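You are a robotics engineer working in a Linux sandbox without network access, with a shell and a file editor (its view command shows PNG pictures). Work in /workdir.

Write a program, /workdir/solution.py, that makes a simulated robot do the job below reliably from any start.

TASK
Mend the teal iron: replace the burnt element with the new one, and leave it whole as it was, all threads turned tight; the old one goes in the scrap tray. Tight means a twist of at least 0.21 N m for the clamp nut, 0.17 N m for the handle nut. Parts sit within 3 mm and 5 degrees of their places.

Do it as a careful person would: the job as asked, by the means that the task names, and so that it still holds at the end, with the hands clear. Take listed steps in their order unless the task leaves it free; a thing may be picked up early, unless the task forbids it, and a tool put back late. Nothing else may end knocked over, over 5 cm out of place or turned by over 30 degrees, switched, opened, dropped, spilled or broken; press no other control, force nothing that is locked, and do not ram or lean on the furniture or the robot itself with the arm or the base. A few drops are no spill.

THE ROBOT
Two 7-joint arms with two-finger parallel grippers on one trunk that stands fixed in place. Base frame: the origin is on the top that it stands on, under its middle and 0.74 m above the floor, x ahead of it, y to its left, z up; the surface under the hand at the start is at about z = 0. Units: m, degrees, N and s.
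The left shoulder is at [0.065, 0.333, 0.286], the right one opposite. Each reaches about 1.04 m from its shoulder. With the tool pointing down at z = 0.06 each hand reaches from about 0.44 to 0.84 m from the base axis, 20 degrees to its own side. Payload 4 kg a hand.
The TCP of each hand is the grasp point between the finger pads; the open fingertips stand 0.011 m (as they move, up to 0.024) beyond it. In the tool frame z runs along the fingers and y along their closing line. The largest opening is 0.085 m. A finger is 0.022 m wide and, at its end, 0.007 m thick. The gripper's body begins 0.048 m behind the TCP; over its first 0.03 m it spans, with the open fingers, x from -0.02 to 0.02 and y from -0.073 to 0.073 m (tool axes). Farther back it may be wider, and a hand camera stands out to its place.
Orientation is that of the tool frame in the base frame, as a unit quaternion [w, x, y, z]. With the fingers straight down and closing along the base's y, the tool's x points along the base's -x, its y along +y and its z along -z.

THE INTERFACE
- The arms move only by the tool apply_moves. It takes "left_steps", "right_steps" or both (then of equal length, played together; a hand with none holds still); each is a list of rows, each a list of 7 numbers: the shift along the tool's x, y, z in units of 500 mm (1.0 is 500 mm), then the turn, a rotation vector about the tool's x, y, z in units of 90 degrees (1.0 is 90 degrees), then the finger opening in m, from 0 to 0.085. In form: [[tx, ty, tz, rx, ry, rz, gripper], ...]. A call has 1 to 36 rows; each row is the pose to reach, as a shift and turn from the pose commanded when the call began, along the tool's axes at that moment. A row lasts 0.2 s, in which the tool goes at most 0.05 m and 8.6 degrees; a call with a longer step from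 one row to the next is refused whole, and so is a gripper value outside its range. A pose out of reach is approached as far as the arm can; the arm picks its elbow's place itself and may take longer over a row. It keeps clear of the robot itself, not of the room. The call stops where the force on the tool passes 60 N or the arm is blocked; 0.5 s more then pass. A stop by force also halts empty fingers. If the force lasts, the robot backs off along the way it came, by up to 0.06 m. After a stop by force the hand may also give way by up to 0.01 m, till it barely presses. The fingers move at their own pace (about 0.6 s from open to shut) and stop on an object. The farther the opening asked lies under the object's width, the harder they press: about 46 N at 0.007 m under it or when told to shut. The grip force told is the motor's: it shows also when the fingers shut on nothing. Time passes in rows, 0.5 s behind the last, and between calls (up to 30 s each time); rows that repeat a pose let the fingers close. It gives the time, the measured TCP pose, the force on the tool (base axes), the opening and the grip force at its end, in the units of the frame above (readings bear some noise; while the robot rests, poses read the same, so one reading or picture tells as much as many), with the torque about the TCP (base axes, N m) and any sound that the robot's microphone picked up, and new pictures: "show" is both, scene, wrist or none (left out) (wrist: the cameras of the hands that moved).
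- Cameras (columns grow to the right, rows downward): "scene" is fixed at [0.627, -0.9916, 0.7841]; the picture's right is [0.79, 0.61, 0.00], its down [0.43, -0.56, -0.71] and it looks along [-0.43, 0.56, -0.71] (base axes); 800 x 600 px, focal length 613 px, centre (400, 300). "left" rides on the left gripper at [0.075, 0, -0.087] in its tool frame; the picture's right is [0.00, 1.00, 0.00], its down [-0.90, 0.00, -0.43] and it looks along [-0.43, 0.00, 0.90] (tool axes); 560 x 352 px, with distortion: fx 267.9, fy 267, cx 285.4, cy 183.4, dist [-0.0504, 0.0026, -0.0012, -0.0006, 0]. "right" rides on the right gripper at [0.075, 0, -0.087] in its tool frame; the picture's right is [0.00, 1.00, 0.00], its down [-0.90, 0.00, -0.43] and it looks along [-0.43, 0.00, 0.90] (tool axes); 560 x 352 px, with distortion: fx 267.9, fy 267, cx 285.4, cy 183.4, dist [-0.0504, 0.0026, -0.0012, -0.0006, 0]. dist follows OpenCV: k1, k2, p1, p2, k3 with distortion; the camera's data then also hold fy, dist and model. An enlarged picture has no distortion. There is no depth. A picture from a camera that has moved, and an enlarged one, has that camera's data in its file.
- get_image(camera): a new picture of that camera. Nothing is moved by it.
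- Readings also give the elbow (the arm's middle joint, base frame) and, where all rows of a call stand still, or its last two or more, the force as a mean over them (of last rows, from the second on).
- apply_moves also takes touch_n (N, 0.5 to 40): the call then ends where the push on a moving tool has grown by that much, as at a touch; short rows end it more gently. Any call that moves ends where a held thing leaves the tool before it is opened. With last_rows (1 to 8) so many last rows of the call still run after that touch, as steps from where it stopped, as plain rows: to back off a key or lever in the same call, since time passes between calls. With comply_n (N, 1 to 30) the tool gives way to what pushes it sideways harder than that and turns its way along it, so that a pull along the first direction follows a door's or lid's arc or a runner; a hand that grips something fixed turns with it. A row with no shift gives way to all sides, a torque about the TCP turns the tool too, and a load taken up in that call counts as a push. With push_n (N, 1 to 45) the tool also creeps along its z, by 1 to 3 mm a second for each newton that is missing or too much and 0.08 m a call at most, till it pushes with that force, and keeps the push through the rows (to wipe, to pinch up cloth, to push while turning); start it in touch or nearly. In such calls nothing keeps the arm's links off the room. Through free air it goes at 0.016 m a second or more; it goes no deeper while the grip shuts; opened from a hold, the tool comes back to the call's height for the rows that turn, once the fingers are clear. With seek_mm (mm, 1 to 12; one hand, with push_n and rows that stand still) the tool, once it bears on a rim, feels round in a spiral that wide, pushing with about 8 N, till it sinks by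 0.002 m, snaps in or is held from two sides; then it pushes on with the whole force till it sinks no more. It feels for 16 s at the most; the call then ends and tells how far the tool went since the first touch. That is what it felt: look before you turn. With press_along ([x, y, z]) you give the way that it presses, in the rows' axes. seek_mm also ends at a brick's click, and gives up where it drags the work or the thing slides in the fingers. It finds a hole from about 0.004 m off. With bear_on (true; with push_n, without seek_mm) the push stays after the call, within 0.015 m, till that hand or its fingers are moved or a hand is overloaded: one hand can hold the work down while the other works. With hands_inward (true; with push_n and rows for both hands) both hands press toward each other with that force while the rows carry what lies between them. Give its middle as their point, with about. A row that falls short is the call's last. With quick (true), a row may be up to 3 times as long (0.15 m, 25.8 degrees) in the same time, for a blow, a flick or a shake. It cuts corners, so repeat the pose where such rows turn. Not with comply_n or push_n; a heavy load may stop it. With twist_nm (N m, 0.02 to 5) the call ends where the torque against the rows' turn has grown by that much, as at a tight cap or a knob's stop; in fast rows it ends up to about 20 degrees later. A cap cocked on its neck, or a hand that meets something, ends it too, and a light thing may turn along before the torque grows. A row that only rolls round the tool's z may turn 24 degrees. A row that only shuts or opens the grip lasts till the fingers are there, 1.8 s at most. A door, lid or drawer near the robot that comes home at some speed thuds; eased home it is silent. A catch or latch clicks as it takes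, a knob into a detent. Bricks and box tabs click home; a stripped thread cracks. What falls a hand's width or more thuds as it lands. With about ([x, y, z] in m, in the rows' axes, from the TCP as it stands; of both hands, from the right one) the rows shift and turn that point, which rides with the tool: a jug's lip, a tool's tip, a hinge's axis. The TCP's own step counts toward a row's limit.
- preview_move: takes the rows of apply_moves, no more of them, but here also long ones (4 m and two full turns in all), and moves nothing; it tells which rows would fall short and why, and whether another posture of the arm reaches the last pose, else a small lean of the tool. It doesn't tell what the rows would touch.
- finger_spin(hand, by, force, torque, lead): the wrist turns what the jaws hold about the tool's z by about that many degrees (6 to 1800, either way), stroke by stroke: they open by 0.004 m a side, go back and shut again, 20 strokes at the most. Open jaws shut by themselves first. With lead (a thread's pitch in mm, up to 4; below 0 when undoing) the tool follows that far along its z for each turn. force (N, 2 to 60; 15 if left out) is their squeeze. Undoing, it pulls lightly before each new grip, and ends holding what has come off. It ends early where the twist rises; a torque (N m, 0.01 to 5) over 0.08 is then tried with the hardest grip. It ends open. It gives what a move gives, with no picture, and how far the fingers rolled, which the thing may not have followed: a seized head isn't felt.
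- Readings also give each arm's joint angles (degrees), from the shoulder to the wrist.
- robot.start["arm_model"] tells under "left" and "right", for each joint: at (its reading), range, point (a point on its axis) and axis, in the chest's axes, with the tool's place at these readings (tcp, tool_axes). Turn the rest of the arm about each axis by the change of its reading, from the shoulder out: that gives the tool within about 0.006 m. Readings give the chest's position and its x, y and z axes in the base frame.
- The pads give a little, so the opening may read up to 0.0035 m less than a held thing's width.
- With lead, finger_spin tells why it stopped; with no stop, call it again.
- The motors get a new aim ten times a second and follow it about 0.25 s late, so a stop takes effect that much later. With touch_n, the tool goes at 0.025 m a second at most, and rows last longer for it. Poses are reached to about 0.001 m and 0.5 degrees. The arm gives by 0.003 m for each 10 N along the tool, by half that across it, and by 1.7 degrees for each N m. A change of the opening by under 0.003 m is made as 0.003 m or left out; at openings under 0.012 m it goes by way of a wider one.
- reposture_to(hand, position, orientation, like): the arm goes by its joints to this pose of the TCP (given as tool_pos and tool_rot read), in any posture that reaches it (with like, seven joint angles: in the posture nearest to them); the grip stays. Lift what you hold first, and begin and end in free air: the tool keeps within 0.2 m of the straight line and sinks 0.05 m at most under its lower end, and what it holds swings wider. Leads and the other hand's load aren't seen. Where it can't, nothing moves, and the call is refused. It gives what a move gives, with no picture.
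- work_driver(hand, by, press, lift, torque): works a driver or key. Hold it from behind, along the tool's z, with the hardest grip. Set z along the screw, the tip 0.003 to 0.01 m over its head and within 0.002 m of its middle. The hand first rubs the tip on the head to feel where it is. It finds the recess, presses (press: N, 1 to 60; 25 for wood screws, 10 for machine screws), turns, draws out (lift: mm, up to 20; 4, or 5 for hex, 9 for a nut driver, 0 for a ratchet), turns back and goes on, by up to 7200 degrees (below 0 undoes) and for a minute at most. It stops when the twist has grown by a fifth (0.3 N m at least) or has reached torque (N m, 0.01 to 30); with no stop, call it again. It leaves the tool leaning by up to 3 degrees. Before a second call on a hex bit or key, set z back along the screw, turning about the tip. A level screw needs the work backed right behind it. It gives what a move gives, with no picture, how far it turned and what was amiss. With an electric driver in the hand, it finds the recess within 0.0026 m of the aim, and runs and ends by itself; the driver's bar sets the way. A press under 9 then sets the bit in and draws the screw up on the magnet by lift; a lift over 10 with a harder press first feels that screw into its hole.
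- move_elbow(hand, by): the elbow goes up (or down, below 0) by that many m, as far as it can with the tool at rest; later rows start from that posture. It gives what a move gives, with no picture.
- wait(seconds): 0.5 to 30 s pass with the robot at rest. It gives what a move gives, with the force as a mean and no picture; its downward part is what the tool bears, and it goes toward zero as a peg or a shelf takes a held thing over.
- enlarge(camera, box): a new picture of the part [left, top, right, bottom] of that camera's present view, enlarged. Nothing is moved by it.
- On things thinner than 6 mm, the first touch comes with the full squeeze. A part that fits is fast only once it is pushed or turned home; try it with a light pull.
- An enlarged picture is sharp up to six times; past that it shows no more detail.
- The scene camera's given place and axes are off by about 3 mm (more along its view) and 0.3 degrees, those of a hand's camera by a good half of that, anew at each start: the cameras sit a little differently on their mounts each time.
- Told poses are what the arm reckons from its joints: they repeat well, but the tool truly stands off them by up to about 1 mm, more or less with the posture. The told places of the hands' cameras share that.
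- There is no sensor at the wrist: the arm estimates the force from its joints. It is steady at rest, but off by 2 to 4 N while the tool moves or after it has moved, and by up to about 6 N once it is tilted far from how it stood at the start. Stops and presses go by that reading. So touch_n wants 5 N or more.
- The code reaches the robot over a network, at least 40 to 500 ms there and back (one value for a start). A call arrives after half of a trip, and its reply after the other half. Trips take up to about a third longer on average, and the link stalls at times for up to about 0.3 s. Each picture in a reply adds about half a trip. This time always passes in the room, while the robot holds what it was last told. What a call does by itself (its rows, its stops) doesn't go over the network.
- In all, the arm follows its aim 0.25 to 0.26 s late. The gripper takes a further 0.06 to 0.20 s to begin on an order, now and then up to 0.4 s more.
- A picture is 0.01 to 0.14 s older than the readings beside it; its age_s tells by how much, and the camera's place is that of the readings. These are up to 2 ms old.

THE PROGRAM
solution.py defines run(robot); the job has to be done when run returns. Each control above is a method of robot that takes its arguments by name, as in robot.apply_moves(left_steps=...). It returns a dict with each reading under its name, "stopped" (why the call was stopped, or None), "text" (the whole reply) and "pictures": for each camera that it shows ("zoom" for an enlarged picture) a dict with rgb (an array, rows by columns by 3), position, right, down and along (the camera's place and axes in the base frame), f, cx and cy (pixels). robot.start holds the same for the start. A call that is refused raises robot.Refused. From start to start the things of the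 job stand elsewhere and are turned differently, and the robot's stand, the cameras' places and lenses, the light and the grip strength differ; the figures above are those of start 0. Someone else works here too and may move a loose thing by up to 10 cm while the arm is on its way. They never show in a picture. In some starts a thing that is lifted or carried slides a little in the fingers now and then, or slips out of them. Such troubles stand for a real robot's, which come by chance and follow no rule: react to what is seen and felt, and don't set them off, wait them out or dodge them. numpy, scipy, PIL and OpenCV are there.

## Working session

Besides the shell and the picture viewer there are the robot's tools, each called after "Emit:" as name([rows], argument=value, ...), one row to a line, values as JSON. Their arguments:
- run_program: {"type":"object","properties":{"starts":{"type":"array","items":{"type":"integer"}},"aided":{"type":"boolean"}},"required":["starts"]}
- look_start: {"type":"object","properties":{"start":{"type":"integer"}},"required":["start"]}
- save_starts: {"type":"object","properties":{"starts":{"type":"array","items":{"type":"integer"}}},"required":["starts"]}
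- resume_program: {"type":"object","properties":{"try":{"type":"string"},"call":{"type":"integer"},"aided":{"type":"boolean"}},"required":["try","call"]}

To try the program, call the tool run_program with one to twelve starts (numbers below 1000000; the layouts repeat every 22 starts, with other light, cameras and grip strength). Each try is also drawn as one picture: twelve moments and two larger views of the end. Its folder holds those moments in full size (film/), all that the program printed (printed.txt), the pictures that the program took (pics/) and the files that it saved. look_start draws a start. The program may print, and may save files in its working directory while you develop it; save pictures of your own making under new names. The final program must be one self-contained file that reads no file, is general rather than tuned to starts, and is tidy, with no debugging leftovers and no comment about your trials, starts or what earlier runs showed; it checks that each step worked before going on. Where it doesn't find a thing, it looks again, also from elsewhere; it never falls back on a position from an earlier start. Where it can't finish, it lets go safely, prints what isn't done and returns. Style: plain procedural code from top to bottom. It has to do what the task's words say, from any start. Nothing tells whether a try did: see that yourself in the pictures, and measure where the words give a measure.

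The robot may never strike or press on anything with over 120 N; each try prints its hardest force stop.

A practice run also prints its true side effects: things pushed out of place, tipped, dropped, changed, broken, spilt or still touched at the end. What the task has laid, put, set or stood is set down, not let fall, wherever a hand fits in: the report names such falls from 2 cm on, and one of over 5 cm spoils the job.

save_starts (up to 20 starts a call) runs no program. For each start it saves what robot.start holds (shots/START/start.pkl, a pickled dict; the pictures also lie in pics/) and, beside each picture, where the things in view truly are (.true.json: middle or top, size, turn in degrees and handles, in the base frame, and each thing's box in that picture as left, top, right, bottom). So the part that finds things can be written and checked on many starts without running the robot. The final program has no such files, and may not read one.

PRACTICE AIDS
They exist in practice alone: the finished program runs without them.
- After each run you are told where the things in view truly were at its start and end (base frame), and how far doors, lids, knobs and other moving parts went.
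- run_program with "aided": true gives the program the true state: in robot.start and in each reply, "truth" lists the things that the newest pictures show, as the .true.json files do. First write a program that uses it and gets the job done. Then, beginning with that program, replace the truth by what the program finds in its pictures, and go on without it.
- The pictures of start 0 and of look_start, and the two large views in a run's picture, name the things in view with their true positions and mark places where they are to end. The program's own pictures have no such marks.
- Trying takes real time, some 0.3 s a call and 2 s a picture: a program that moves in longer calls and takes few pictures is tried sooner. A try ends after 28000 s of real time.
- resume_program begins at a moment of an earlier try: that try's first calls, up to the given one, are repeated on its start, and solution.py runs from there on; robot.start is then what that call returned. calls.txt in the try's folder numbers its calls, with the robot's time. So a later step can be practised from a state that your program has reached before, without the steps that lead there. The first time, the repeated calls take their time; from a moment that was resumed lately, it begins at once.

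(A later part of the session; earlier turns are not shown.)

```bash
cd /workdir; cat src/c_plan.py
```

```text
# ---------------------------------------------------------------- planning

def joints(hand):
    return np.radians(NOW[hand + '_joint angles'])


def arm_balls(hand, q):
    """The arm from the upper arm to the gripper as balls: their middles for many postures, and their radii."""
    T, points, _ = forward(hand, q)
    shoulder, elbow, wrist = points[:, 1], points[:, 3], points[:, 5]
    middles = np.r_[np.linspace(shoulder, elbow, 9)[3:], np.linspace(elbow, wrist, 8)[1:],
                    np.linspace(wrist, T[:, :3, 3] - 0.135 * T[:, :3, 2], 6)[1:]]
    return middles.transpose(1, 0, 2), np.r_[[0.049] * 5, 0.068, [0.043] * 6, 0.056, [0.04] * 5]


def column(hand):
    return np.linspace(ARM[hand]['points'][0, :3] * [1, 1, 0], ARM[hand]['shoulder'], 15)


def obstacles(hand, but=(), other=None):
    """What a hand has to keep off, as points with a radius each; other: the other arm's posture and opening."""
    far = OTHER[hand]
    q, opening = other or (ARM[far]['rest'], WIDE)
    middles, radii = arm_balls(far, q[None])
    boxes = hand_boxes(opening)
    gripper = np.r_[corners(boxes).reshape(-1, 3), boxes.mean(1)]
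    groups = [(middles[0], radii + np.r_[[0.02] * 15, 0.017, 0.012, 0.006]), (moved(forward(far, q[None])[0][0], gripper), 0.01),
              (column(far), 0.064), (column(hand), 0.064), (TRUNK, 0.015)]
    for name, T in PLACE.items():
        if name not in but:
            margin = MARGIN.get(name, 0.001 if name in FITTED else 0.006)
            groups.append((moved(T, SKIN[name]), max(margin * NOW['care'], 0.001)))
    return (np.concatenate([points for points, _ in groups]).astype(np.float32),
            np.concatenate([np.broadcast_to(radius, len(points)) for points, radius in groups]).astype(np.float32))


def boxes_clear(T, boxes, cloud):
    """For each pose T, whether the boxes that ride on it keep off the bench top and the obstacles."""
    low, high = boxes[:, 0], boxes[:, 1]
    middle, half = (low.min(0) + high.max(0)) / 2, (high.max(0) - low.min(0)) / 2
    points, radii = cloud
    clear = T[:, 2, 3] + np.minimum(T[:, None, 2, :3] * low, T[:, None, 2, :3] * high).sum(2).min(1) > 0.001
    centres = moved(T, middle[None])[:, 0].astype(np.float32)
    reach = np.linalg.norm(half) + radii
    near = (points ** 2).sum(1) - 2 * centres @ points.T + (centres ** 2).sum(1)[:, None] < reach ** 2
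    for k in np.flatnonzero(clear):
        local, radius = (points[near[k]] - T[k, :3, 3]) @ T[k, :3, :3], radii[near[k]]
        close = (np.abs(local - middle) < half + radius[:, None]).all(1)
        outside = np.maximum(np.maximum(low - local[close, None], local[close, None] - high), 0)
        clear[k] = ((outside ** 2).sum(2).min(1) > radius[close] ** 2).all()
    return clear


def arm_clear(hand, q, cloud, spare=0.):
    middles, sizes = arm_balls(hand, q)
    sizes = sizes + spare * (np.arange(len(sizes)) < 14)
    points, radii = cloud
    high = points[:, 2] + radii > (middles[..., 2] - sizes).min()
    gaps = np.linalg.norm(middles[:, :, None].astype(np.float32) - points[high], axis=-1) - radii[high]
    return (gaps > sizes[:, None]).all() and (middles[..., 2] > sizes).all()


def divided(paths, step=0.02, turn=12):
    """Paths of key poses, all cut into the same short steps."""
    pieces = [paths[:, :1]]
    for a, b in zip(paths.transpose(1, 0, 2), paths.transpose(1, 0, 2)[1:]):
        count = max(np.linalg.norm((b - a)[:, :3], axis=1).max() / step, np.abs(b - a)[:, 3:].max() / turn)
        pieces.append(np.linspace(a, b, int(count) + 2, axis=1)[:, 1:])
    return np.concatenate(pieces, 1)


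def first_clear(hand, paths, opening, cloud, start=None, also=None):
    """The number of the first path that the arm can follow without touching, and its first and last posture."""
    paths = np.asarray(paths, float)
    if not len(paths):
        return None
    boxes, backward = hand_boxes(opening), NOW['backward'] and start is None
    swings = np.array([0, -25, 25, -50, 50]) + 25 * NOW['jitter'] if start is None else [0]
    hopeful = np.flatnonzero(within_reach(hand, matrices(paths)).all(1))[:600]
    for batch in np.array_split(hopeful, [8, 40, 120, 240, 360, 480]):
        if not len(batch):
            break
        T = matrices(divided(paths[batch])[:, ::-1 if backward else 1])
        q = postures(hand, T[:, 0], swings) if start is None else np.tile(start, (len(T), 1))
        sound, track = np.ones(len(q), bool), []
        for goals in np.repeat(T, len(swings), axis=0).transpose(1, 0, 2, 3):
            q, miss = inverse(hand, goals, q, 2)
            sound &= (miss < 0.004) & within_limits(hand, q)
            track.append(q)
        tracks = np.stack(track, 1).reshape(len(T), len(swings), -1, 7)
        for number, poses, ways, fine in zip(batch, T, tracks, sound.reshape(len(T), -1)):
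            if fine.any() and (also is None or also(number)) and boxes_clear(poses, boxes, cloud).all():
                for way in sorted(ways[fine], key=lambda way: np.abs(way[:, 2]).max()):
                    if arm_clear(hand, way[::2], cloud) and (start is not None or arm_clear(hand, way[[0, -1]], cloud, 0.012)):
                        return (number, *way[[-1, 0] if backward else [0, -1]])
    return None


def joint_line_clear(hand, a, b, cloud):
    """Whether the arm can go straight in its joints from a to b."""
    q = np.linspace(a, b, int(np.abs(b - a).max() / 0.06) + 4)[1:-1]
    T, points, _ = forward(hand, q)
    upper_arm = np.linspace(points[:, 1], points[:, 3], 6, axis=1)
    T[:, 2, 3] -= 0.015 * np.sin(np.linspace(0, np.pi, len(T))) ** 2
    return (arm_clear(hand, q[::2], cloud) and np.linalg.norm(upper_arm - moved(T, np.array([[0, 0, -0.05]])), axis=2).min() > 0.13
            and boxes_clear(T, hand_boxes(ARM[hand]['opening']), cloud).all())


def eased(hand, cloud):
    """The obstacles with no wider margins than the arm has from them now."""
    points, radii = cloud
    middles, sizes = arm_balls(hand, joints(hand)[None])
    low, high = hand_boxes(ARM[hand]['opening']).transpose(1, 0, 2)
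    local = moved(np.linalg.inv(forward(hand, joints(hand)[None])[0][0]), points)[:, None]
    gaps = np.c_[np.linalg.norm(points[:, None] - middles, axis=2) - sizes,
                 np.linalg.norm(np.maximum(np.maximum(low - local, local - high), 0), axis=2)].min(1)
    return points[gaps > 0.003], np.minimum(radii, gaps - 0.003)[gaps > 0.003].astype(np.float32)


def plan_travel(hand, goal, cloud):
    """Postures that lead through free air to the goal: two trees of them are grown till they meet."""
    start = joints(hand)
    if joint_line_clear(hand, start, goal, cloud):
        return [goal]
    trees = [[[start]], [[goal]]]
    for count in range(1500):
        mine, theirs = trees[count % 2], trees[1 - count % 2]
        branch = mine[RANDOM.integers(len(mine))]
        q = branch[-1] + RANDOM.uniform(0.1, 0.5) * RANDOM.normal([0, -0.5, 0, -0.2, 0, 0, 0], [0.6, 0.3, 0.6, 0.4, 0.7, 0.5, 0.9])
        if within_limits(hand, q) and joint_line_clear(hand, branch[-1], q, cloud):
            mine.append(branch + [q])
            nearest = min(theirs, key=lambda way: np.abs(way[-1] - q).sum())
            if joint_line_clear(hand, q, nearest[-1], cloud):
                way = (mine[-1] + nearest[::-1])[::1 if count % 2 == 0 else -1]
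                for k in range(len(way) - 2, 0, -1):
                    if joint_line_clear(hand, way[k - 1], way[k + 1], cloud):
                        del way[k]
                return way[1:]
    raise Trouble('no free way for the %s arm' % hand)


def rest_posture(hand):
    """A posture with the hand high up, away from the iron, the wall and the other arm's way to the iron."""
    bearings = np.radians(np.arange(-80, 50, 10))
    q = np.zeros((len(bearings), 7)) + np.radians([0, 0, 0, 55, 0, 100, 0])
    q[:, 0] = ARM[hand]['side'] * bearings
    tools = forward(hand, q)[0][:, :3, 3]
    local = moved(np.linalg.inv(PLACE['jig']), tools)
    way = np.linspace(ARM[OTHER[hand]]['shoulder'], PLACE['jig'][:3, 3] + [0.15, 0, 0], 20)
    room = np.minimum(np.hypot(0.8 * local[:, 0], local[:, 1]), 1.6 * cKDTree(way[:, :2]).query(tools[:, :2])[0])
    return q[np.argmax(np.minimum(room, 0.6) - 5 * np.maximum(local[:, 1] - 0.22, 0))]


def doubt(scale, count=None):
    """Costs by chance that grow as a step keeps going wrong, so that it is tried in other ways."""
    return RANDOM.uniform(0, scale * max(NOW['troubles'] - 1, 0), count)


def by_reach(point):
    """The hands, with the one first that reaches a point best."""
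    return sorted(HANDS, key=lambda hand: abs(np.linalg.norm((point - ARM[hand]['shoulder'])[:2]) - 0.47) + doubt(0.15))


def grips(name, by_studs=False):
    """The ways to grip a part, and what each costs; no finger fits between an element's block and the stud."""
    if name == 'handle' and not upright(PLACE[name]):
        leans = np.array([60, 66, 73, 90, 105, 120, 135, 150]) + 6 * abs(NOW['jitter'])
        ways = list(itertools.product((STUD, -STUD), (90, 270), np.r_[leans, -leans]))
        return np.array([pinching(*way) for way in ways]), doubt(1, len(ways))
    if name in ROUND:
        ways = itertools.product(np.arange(0, 360, 30) + 30 * NOW['jitter'], (0, 6, -6, 14, -14, 24, -24), [0])
    elif 'element' in name:
        leans = np.array([12, 18, 24, 30, 37, 44, 52, 0, -13, -26]) + 6 * NOW['jitter']
        ways = [(spin, way * lean, 0) for spin, way in ((0, 1), (180, -1)) for lean in leans]
        ways += [] if by_studs else itertools.product((90, 270), (0, 14, -14, 28, -28, 42), [0])
    else:
        tilt = 1.5 if name == 'handle' else 3
        ways = itertools.product((0, 180), np.array([0, 5, -5, 12, -12, 20, -20, 30, -30]) + 6 * NOW['jitter'], (0, tilt, -tilt))
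    ways = list(ways)
    costs = [abs(lean) / 8 + 0.3 * (lean < 0) + 2.5 * (tilt != 0) + 5 * ('element' in name and spin % 180 != 0)
             for spin, lean, tilt in ways]
    return np.array([gripping(name, *way) for way in ways]), costs + doubt(1, len(ways))


def persistently(plan, *args):
    """What a planner gives; where it finds nothing, it tries the grips and postures in between, and closer margins."""
    for jitter, backward, care in ((0, False, 1), (0, True, 1), (0.5, False, 1), (-0.25, True, 0.6), (0.25, False, 0.35)):
        NOW.update(jitter=jitter, backward=backward, care=care)
        route = plan(*args)
        if route:
            break
    NOW.update(jitter=0, backward=False, care=1)
    return route


def seat(name):
    """Where a part comes to rest on the iron: a nut does so on top of its thread."""
    return PLACE['sole'] @ SEAT[name] @ pose(z=TURNS * PITCH.get(name, 0))


def upright(T):
    return T[2, 2] > 0.85


def over_iron(name, T):
    return np.linalg.norm((T - seat(name))[:2, 3]) < 0.008 and T[2, 3] > 0.01 and upright(T)


def at_home(name):
    """Whether a part is on the iron and all the way down."""
    if name in ROUND:
        return name in FITTED and PLACE[name][2, 3] < seat(name)[2, 3] + 0.006
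    return name in FITTED and apart(PLACE[name], seat(name)) < 0.005


def in_tray(name, T):
    return (np.abs(moved(np.linalg.inv(PLACE['tray']) @ T, SKIN[name])).max(0) < [0.104, 0.054, 0.03]).all()


def can_grip(hand, name, T, cloud):
    """Whether the hand can come down to each of the poses T, with its fingers open for that part."""
    fine = within_reach(hand, T) & within_reach(hand, matrices(hovering(numbers(T))))
    for height in (0, 0.03, 0.06):
        fine[fine] = boxes_clear(pose(z=height) @ T[fine], hand_boxes(GRIP[name][3]), cloud)
    return fine


def plan_carry(hand, name, goals, helper=None, hold=None):
    """A clear route that takes a part up, across and down to one of the goals; given a hold, from where it is held.

    The route's key poses are: above the part, at it, lifted, half way, over the goal, at it, and above it."""
    cloud, told = obstacles(hand, [name]), ARM[hand]['told']
    if hold is None:
        start = PLACE[name]
        holds, costs = grips(name, name in FITTED or over_iron(name, goals[0]))
        fine = can_grip(hand, name, start @ holds, obstacles(hand, [name], helper))
        holds, costs = holds[fine], costs[fine] + np.abs(wrapped(numbers(start @ holds[fine])[:, 3] - told[3])) / 150
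        if name == 'knob' and name in FITTED:
            # A stretched arm has little strength left to pull with, so its wrist should lean toward the shoulder.
            wrists = (start @ holds @ pose(z=-WRIST))[:, :2, 3]
            costs += 45 * np.maximum(np.linalg.norm(wrists - ARM[hand]['shoulder'][:2], axis=1) - 0.52, 0)
    else:
        start, holds, costs = matrices(told) @ np.linalg.inv(hold), hold[None], np.zeros(1)
    if name in PITCH or name == 'knob' and not over_iron(name, goals[0]):
        goals = [pose(*goal[:3, 3], numbers(start)[3] + spin) for goal in goals for spin in (0, 45, -45, 90, -90, 150, -150)]
    goals = np.array(goals)
    grip_of, goal_of = np.nonzero(can_grip(hand, name, (goals @ holds[:, None]).reshape(-1, 4, 4), cloud).reshape(-1, len(goals)))
    if not len(grip_of):
        return None
    top = SPINDLE_TOP if name in ('knob', 'clamp nut') else STUD_TOP
    lowest = np.array([max(top + 0.014 if over_iron(name, T) else T[2, 3] + 0.035 for T in (start, goal)) for goal in goals])
    pair, long_way, extra, bulge = np.array(list(itertools.product(
        range(len(grip_of)), (0, 1), (0.012, 0, 0.06, 0.12), (0, 0.04, -0.04, 0.1, -0.1)))).T
    grip_of, goal_of = grip_of[pair.astype(int)], goal_of[pair.astype(int)]
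    a = numbers(start @ holds[grip_of], told)
    b = numbers(goals[goal_of] @ holds[grip_of], a)
    b[:, 3] -= long_way * np.copysign(360, b[:, 3] - a[:, 3])
    lifted = raised(a, lowest[goal_of] + extra - start[2, 3])
    over = raised(b, lowest[goal_of] + extra - goals[goal_of, 2, 3])
    aside = (b - a)[:, [1, 0]] * [-1, 1]
    half_way = (lifted + over) / 2
    half_way[:, :2] += bulge[:, None] * aside / (np.linalg.norm(aside, axis=1)[:, None] + 1e-6)
    paths = np.stack([hovering(a), a, lifted, half_way, over, b, hovering(b)], 1)
    turn = np.abs(b[:, 3] - a[:, 3])
    costs = costs[grip_of] + turn / 70 + 30 * np.abs(extra - 0.012) + 15 * np.abs(bulge)
    order = [k for k in np.argsort(costs) if turn[k] < 275]
    body = np.array([[[*outline.min(0), bottom], [*outline.max(0), top]] for outline, bottom, top in SOLIDS[name]])

    def part_clear(number):
        T = matrices(divided(paths[order[number], None, 2:5])[0]) @ np.linalg.inv(holds[grip_of[order[number]]])
        on_bench = moved(np.linalg.inv(PLACE['jig']), T[:, :3, 3])[:, 1].min() > BENCH_EDGE
        return on_bench and boxes_clear(T, body + [[-0.004], [0.004]], cloud).all()

    if hold is None:
        found = first_clear(hand, paths[order], GRIP[name][3], cloud, also=part_clear)
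    else:
        found = first_clear(hand, paths[order, 1:], GRIP[name][3], cloud, joints(hand), part_clear)
    if not found:
        return None
    k = order[found[0]]
    return dict(hand=hand, posture=found[1], last=found[2], keys=paths[k], hold=holds[grip_of[k]],
                goal=goals[goal_of[k]], cost=costs[k])


def plan_move(name, goals):
    """The better hand's route that brings a part to one of the goals."""
    routes = []
    for handicap, hand in enumerate(by_reach(PLACE['sole'][:3, 3])):
        if not routes or routes[0]['cost'] > 2:
            route = plan_carry(hand, name, goals)
            if route:
                routes.append(dict(route, cost=route['cost'] + handicap))
    return min(routes, key=lambda route: route['cost'], default=None)


def lying(name, roll):
    """The pose of a part that rests on the bench, rolled over that far."""
    return pose(z=-moved(pose(roll=roll), SKIN[name])[:, 2].min(), roll=roll)


def free_spots(name, yaw_step=30, roll=0):
    """Free places on the bench for a part, and what each costs."""
    taken = [moved(T, SKIN[other]) for other, T in [*PLACE.items(), *SPOT.items()] if other != name and T[2, 3] < 0.04]
    taken += [moved(PLACE['tray'], at_height(filling(SOLIDS['tray'][0][0], 0.015), 0)), TRUNK, *AVOID]
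    taken += [at_height(filling(disc(0.056, *column(hand)[0, :2]), 0.015), 0) for hand in HANDS]
    taken.append(moved(PLACE['leaflet'], at_height(filling(slab(-0.21, 0.21, 0.2, v=0.11), 0.02), 0)))
    tree = cKDTree(np.concatenate(taken)[:, :2])
    along, _, _, opening = GRIP[name]
    fingers = disc(opening / 2 + 0.004)[::4] if name in ROUND else slab(along - 0.011, along + 0.011, opening / 2)[::10]
    room = at_height(np.concatenate([spaced(outline, 0.015)[0] for outline, _, _ in SOLIDS[name]] + [fingers]), 0)
    if roll:
        room = moved(lying(name, roll), SKIN[name][::8])
    grid = np.array([(u, v, 0, yaw, 0, 0) for u in np.arange(-0.34, 0.34, 0.01) for v in np.arange(BENCH_EDGE + 0.03, 0.36, 0.01)
                     for yaw in range(0, 1 if name in ROUND else 360, yaw_step)])
    grid = grid[tree.query((PLACE['jig'] @ matrices(grid))[:, :2, 3])[0] > 0.02]
    spots = PLACE['jig'] @ matrices(grid)
    gap = tree.query(moved(spots, room)[..., :2], distance_upper_bound=0.04)[0].min(1)
    edge = moved(matrices(grid), room)[..., 1].min(1) - BENCH_EDGE
    posts = cKDTree([[0, 0]] + [column(hand)[0, :2] for hand in HANDS]).query(spots[:, :2, 3])[0]
    in_line = np.abs(grid[:, 1]) < 0.06
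    cost = (np.hypot(grid[:, 0], grid[:, 1]) - 4 * np.minimum(gap, 0.03) - 2 * np.minimum(edge, 0.06)
            - 3 * np.minimum(posts, 0.13) + 0.06 * in_line + np.abs(wrapped(grid[:, 3])) / 1500)
    if WANTED and 'element' not in name:
        cost += 0.3 * (cKDTree(WANTED).query(moved(spots, room)[..., :2], distance_upper_bound=0.02)[0].min(1) < 0.015)
    kept = np.zeros(len(spots), bool)
    if name in SPOT:
        kept = (np.abs(spots - SPOT[name]) * [0.05 * (name not in ROUND), 0, 0, 1]).max((1, 2)) < 0.005
    free = (gap > np.where(kept, 0.004, 0.009)) & (edge > -0.022)
    spots, cost = spots[free] @ lying(name, roll), (cost - kept)[free]
    hood = (SPOT if 'hood' in FITTED else PLACE).get('hood')
    if name == 'plate' and hood is not None:
        spots, cost = np.r_[spots, [hood @ pose(-0.008, z=SOLIDS['hood'][1][2])]], np.r_[cost, -0.2]
    return spots, cost


def plan_parking(name, hands=None, helper=None):
    """A route to a free spot for a part: to the one kept for it, if that is still free."""
    spots, cost = free_spots(name)
    for hand in hands or by_reach(PLACE[name][:3, 3]):
        holds, costs = grips(name)
        fine = can_grip(hand, name, PLACE[name] @ holds, obstacles(hand, [name], helper))
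        T = spots[:, None] @ holds[fine]
        reached = within_reach(hand, T, 0.004) & within_reach(hand, pose(z=0.14) @ T, 0.004)
        total = cost + np.where(reached, costs[fine] / 10, np.inf).min(1, initial=np.inf)
        routes = []
        for _ in range(40):
            if total.min(initial=np.inf) + 0.1 >= min((route['cost'] for route in routes), default=np.inf):
                break
            k = np.argmin(total)
            route = plan_carry(hand, name, [spots[k]], helper)
            if route:
                routes.append(dict(route, cost=cost[k] + route['cost'] / 10))
            else:
                total += 0.06 * (np.linalg.norm((spots - spots[k])[:, :2, 3], axis=1) < 0.06)
            total[np.abs((spots - spots[k]) * [0.04, 0.04, 0, 1]).max((1, 2)) < 0.025] = np.inf
        if routes:
            return min(routes, key=lambda route: route['cost'])
    return None


def without(names, plan, *args):
    """What a planner gives once those parts are off the iron."""
    away = {name: PLACE.pop(name) for name in names if name in FITTED}
    route = plan(*args)
    PLACE.update(away)
    return route


def plan_staging(name, goals):
    """A route to a spot from which a hand can bring a part to one of the goals, once the iron is open for it.

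    A part that has fallen over is laid on its side there."""
    spots, cost = free_spots(name, 20, 0 if upright(PLACE[name]) else np.copysign(90, PLACE[name][2, 1]))
    now, above = PLACE[name], list(SEAT)[:list(SEAT).index(name)]
    first, second = grips(name, name in FITTED)[0], grips(name, over_iron(name, goals[0]))[0]
    clouds = {hand: obstacles(hand, [name]) for hand in HANDS}
    legs = [{hand: first[can_grip(hand, name, now @ first, clouds[hand])] for hand in HANDS},
            {hand: second[np.any([can_grip(hand, name, goal @ second, without(above, obstacles, hand, [name]))
                                  for goal in goals], 0)] for hand in HANDS}]
    for leg in legs:
        cost[~np.any([within_reach(hand, spots[:, None] @ leg[hand], 0.005).any(1) for hand in HANDS], 0)] = np.inf
    left, tries = [k for k in np.argsort(cost) if cost[k] < np.inf], 0
    while left and tries < 30:
        spot = spots[left[0]]
        left = [k for k in left if np.abs(spots[k] - spot).max() > 0.015]
        if all(any(can_grip(hand, name, spot @ leg[hand], clouds[hand]).any() for hand in HANDS) for leg in legs):
            tries += 1
            PLACE[name] = spot
            onward = without(above, plan_move, name, goals)
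            PLACE[name] = now
            route = onward and plan_move(name, [spot])
            if route:
                return route
    return None


def righting_goals(name):
    """Some spots where a hand that leans far has the room to stand a part up again."""
    spots, cost = free_spots(name)
    holds, clouds, goals = grips(name)[0], {hand: obstacles(hand, [name]) for hand in HANDS}, []
    for spot in spots[np.argsort(cost)[::5]]:
        if len(goals) < 30 and all(apart(spot, goal) > 0.04 for goal in goals):
            goals += [spot] * any(can_grip(hand, name, spot @ holds, clouds[hand]).any() for hand in HANDS)
    return goals


def tray_goals():
    return [PLACE['tray'] @ pose(z=TRAY_FLOOR, yaw=yaw) @ pose(-0.002) for yaw in (0, 180)]


def keep_free(name, route):
    """Note where the hand is low over the bench on a part's route."""
    boxes = hand_boxes(GRIP[name][3])
    hand = moved(matrices(route['keys'][[1, 5]]), np.r_[corners(boxes).reshape(-1, 3), boxes.mean(1)]).reshape(-1, 3)
    WANTED.extend(hand[hand[:, 2] < 0.07, :2])


def keep_spots():
    """Share out the bench before anything is laid on it: room for the elements' ways, then the largest part first.

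    Tell whether each part has a spot and the new element still has a way to the iron."""
    order, home = list(SEAT), [seat('new element')]
    SPOT.clear()
    WANTED.clear()
    for name, goals in (('burnt element', tray_goals()), ('new element', home)):
        route = without(order[:order.index(name)], plan_move, name, goals)
        if route:
            keep_free(name, route)
    for name in ('hood', 'plate', 'handle', 'knob', 'clamp nut', 'front nut', 'rear nut'):
        route = without(order[:order.index(name)], persistently, plan_parking, name)
        if not route:
            return False
        SPOT[name] = route['goal']
    now = dict(PLACE)
    PLACE.update(SPOT)
    route = without(['burnt element'], plan_move, 'new element', home)
    PLACE.update(now)
    return bool(route)


def round_nut(name, spins, lean):
    """The tool's poses as it grips a nut from those sides."""
    turns = np.outer(spins, [0, 0, 0, 1, 0, 0])
    return numbers(pose(*PLACE[name][:3, 3]) @ matrices(turns) @ gripping(name, 0, lean), turns + [0, 0, 0, 0, 0, 180])


def plan_strokes(name, way):
    """The longest clear stroke for turning a nut that way (1 undoes)."""
    opening, best = GRIP[name][3], None
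    for handicap, hand in enumerate(by_reach(PLACE[name][:3, 3])):
        cloud, options = obstacles(hand, [name]), []
        for lean in (0, 4, -4, 9, -9, 15, -15, 24, -24):
            spins = numbers(PLACE['sole'])[3] + way * np.arange(0, 360, 10) + 10 * NOW['jitter']
            T = matrices(round_nut(name, spins, lean))
            free = within_reach(hand, T) & boxes_clear(T, hand_boxes(opening), cloud)
            for first, count in itertools.product(range(36), (14, 12, 10, 8, 6, 4)):
                cost = 0.3 * handicap + 10 / count + abs(lean) / 30 + 0.2 * (lean != 0) + doubt(0.3)
                if free[(first + np.arange(count + 1)) % 36].all() and (not best or cost < best['cost']):
                    options.append(dict(hand=hand, cost=cost, lean=lean, spins=spins[first] + way * np.linspace(0, 10 * count, 13)))
        options.sort(key=lambda option: option['cost'])
        paths = [round_nut(name, option['spins'], option['lean']) for option in options]
        found = first_clear(hand, [[hovering(path[0]), *path] for path in paths], opening, cloud)
        if found:
            best = dict(options[found[0]], posture=found[1], keys=[hovering(paths[found[0]][0])])
    return best


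def plan_knob():
    """A way for one hand to press on the hood, and a route for the other to take the knob meanwhile."""
    deck, plinth = SOLIDS['hood'][0][2], SOLIDS['hood'][1][2]
    for hand in sorted(HANDS, key=lambda hand: np.linalg.norm(ARM[hand]['shoulder'] - PLACE['knob'][:3, 3])):
        helper, alone = OTHER[hand], plan_parking('knob', [hand])
        if not alone:
            continue
        points, radii = obstacles(helper)
        pulling = inverse(hand, matrices([alone['keys'][1]]), alone['posture'][None], 10)[0]
        middles, sizes = arm_balls(hand, np.r_[[alone['posture']], pulling])
        cloud = np.r_[points, middles[0], middles[1]].astype(np.float32), np.r_[radii, sizes, sizes]
        for spots, opening in (([(0.038, 0, plinth), (-0.038, 0, plinth)], 0.024),
                               ([(u, v, plinth) for u in (0.034, -0.034) for v in (0.013, -0.013)], 0),
                               ([(u, v, deck) for u in (0.022, -0.022) for v in (0.034, -0.034)], 0)):
            options = []
            for lean, (u, v, z), yaw in itertools.product((-45, 55, 45, 62, -36), spots, range(0, 360, 10)):
                if opening == 0 or yaw % 180 == 0:
                    tip = PLACE['hood'] @ pose(u, v, z + 0.004, yaw, -lean, 180)
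                    touch = tip @ pose(0.011 * np.sign(lean), 0, -finger_end(opening))
                    options.append([numbers(touch @ pose(z=-0.09)), numbers(touch)])
            for _ in range(4):
                found = first_clear(helper, options, opening, cloud)
                if not found:
                    break
                keys, options = options[found[0]], options[found[0] + 1:]
                pressing = inverse(helper, matrices([keys[1]]), found[1][None], 10)[0][0]
                route = plan_parking('knob', [hand], (pressing, opening))
                if route and arm_clear(hand, route['posture'][None], obstacles(hand, other=(pressing, opening))):
                    return dict(route, helper=dict(hand=helper, keys=keys, opening=opening, posture=found[1]))
    return None


def plan_view(hand, point, distance, turn=0):
    """A pose and a posture from which a hand's camera looks down at a point."""
    options = []
    for yaw, slant in itertools.product(range(0, 360, 30), (15, 0, 30, 42)):
        camera = pose(*point, yaw, slant, 180) @ pose(z=-distance)
        six = numbers(camera @ pose(pitch=25.5) @ pose(-0.075, 0, 0.087))
        options.append((abs(slant - 12) / 20 + abs(wrapped(yaw - ARM[hand]['told'][3] - turn)) / 120, [six]))
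    options = [keys for _, keys in sorted(options, key=lambda option: option[0])]
    points, radii = obstacles(hand)
    found = first_clear(hand, options, WIDE, (points, radii + 0.015))
    return found and dict(hand=hand, keys=options[found[0]], posture=found[1])
```

```bash
cd /workdir; cat src/d_move.py
```

```text
# ---------------------------------------------------------------- moving

def command(control, **arguments):
    """Call one of the robot's controls and keep its readings."""
    reply = getattr(NOW['robot'], control)(**arguments)
    NOW.update(reply)
    return reply


def tool(hand):
    T = np.eye(4)
    T[:3, :3], T[:3, 3] = Rotation.from_quat(np.roll(NOW[hand + '_tool_rot'], -1)).as_matrix(), NOW[hand + '_tool_pos']
    return T


def follow_hand(hand):
    PLACE[ARM[hand]['part']] = tool(hand) @ np.linalg.inv(ARM[hand]['hold'])


def play(hand, keys, opening=None, **options):
    """Send the poses as rows; tell whether the touch, twist or push that the options ask for ended them."""
    arm = ARM[hand]
    openings = np.broadcast_to(arm['opening'] if opening is None else opening, len(keys))
    for first in range(0, len(keys), 36):
        batch, before = np.array(keys[first:first + 36]), arm['told']
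        T = np.linalg.inv(matrices(before)) @ matrices(batch)
        rows = np.c_[T[:, :3, 3] / 0.5, Rotation.from_matrix(T[:, :3, :3]).as_rotvec(degrees=True) / 90,
                     openings[first:first + 36]]
        reply = command('apply_moves', **{hand + '_steps': rows.tolist()}, **options)
        short = 'out of reach' in reply['text']
        arm.update(told=batch[-1], opening=rows[-1, 6])
        if "row's line" in reply['text']:
            way = batch[-1] - before
            arm['told'] = before + way * ((NOW[hand + '_tool_pos'] - before[:3]) @ way[:3]) / (way[:3] @ way[:3] + 1e-12)
        elif reply['stopped'] or short or 'push_n' in options:
            arm['told'] = numbers(tool(hand), batch[len(batch) // 2])
        empty = NOW[hand + '_gripper_width'] < 0.008 or NOW[hand + '_grasp_force'] < 12
        if arm['hold'] is not None and (empty or '(%s hand): the held thing left' % hand in reply['text']):
            follow_hand(hand)
            arm['hold'] = None
            raise Dropped('the %s has slipped out of the fingers' % arm['part'])
        if 'left the tool' in reply['text'] and not options:
            return glide(hand, keys[-1:], opening=openings[-1])
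        if short or reply['stopped'] and not options:
            raise Trouble('the %s hand was stopped: %s' % (hand, reply['stopped'] or 'out of reach'))
        if reply['stopped']:
            return True
    return False


def glide(hand, keys, step=0.025, turn=7, opening=None, **options):
    return play(hand, divided(np.array([[ARM[hand]['told'], *keys]]), step, turn)[0, 1:], opening, **options)


def set_fingers(hand, opening):
    play(hand, [ARM[hand]['told']], opening)


def feel(hand, goal, step=0.02, force=6, near=0.):
    """Go toward a pose till the hand meets something, and give the way that is left.

    Farther off than near, a touch counts only if it is felt twice at the same place."""
    left = np.inf
    while glide(hand, [goal], step, touch_n=force):
        before, left = left, np.linalg.norm((goal - ARM[hand]['told'])[:3])
        if left < near or before - left < 0.0015:
            return left
    return 0.


def push(hand, force, **options):
    """Press straight down with that force."""
    down = matrices(ARM[hand]['told'])[2, :3] * -1
    play(hand, [ARM[hand]['told']] * 5, push_n=force, press_along=down.tolist(), **options)


def swing(hand, goal, halvings=2):
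    """Go straight in the joints to a posture; a long way goes in halves."""
    start, T = joints(hand), forward(hand, goal[None])[0][0]
    try:
        reply = command('reposture_to', hand=hand, position=T[:3, 3].tolist(), like=np.degrees(goal).tolist(),
                        orientation=np.roll(Rotation.from_matrix(T[:3, :3]).as_quat(), 1).tolist())
    except NOW['robot'].Refused as refusal:
        if not halvings:
            raise Trouble('the %s arm finds no way: %s' % (hand, refusal))
        swing(hand, (start + goal) / 2, halvings - 1)
        return swing(hand, goal, halvings - 1)
    ARM[hand]['told'] = numbers(tool(hand) if reply['stopped'] else T)
    if reply['stopped']:
        raise Trouble('the %s arm was stopped: %s' % (hand, reply['stopped']))


def rolled(hand, angle):
    """Turn the last joint alone, if the robot lets it; tell whether it did."""
    try:
        swing(hand, np.r_[joints(hand)[:6], angle], 0)
    except Trouble:
        return False
    return True


def travel(hand, posture):
    """Go to a posture through free air, planning anew wherever the arm has left the planned way."""
    far, way = OTHER[hand], [posture] if np.abs(joints(hand) - posture).max() > 0.03 else []
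    for _ in range(20):
        if not way:
            return
        cloud = eased(hand, obstacles(hand, other=(joints(far), ARM[far]['opening'])))
        if not joint_line_clear(hand, joints(hand), way[0], cloud):
            way = plan_travel(hand, posture, cloud)
        swing(hand, way.pop(0))
    raise Trouble('the %s arm does not get there' % hand)


def rest(hand):
    if np.abs(joints(hand) - ARM[hand]['rest']).max() > 0.2:
        travel(hand, ARM[hand]['rest'])


def begin(route, opening, alone=True):
    """Bring a hand to the first pose of its route, with the other one out of the way."""
    hand = route['hand']
    if alone:
        rest(OTHER[hand])
    travel(hand, route['posture'])
    ARM[hand]['told'] = numbers(matrices(ARM[hand]['told']), route['keys'][0])
    glide(hand, route['keys'][:1], opening=opening)
```

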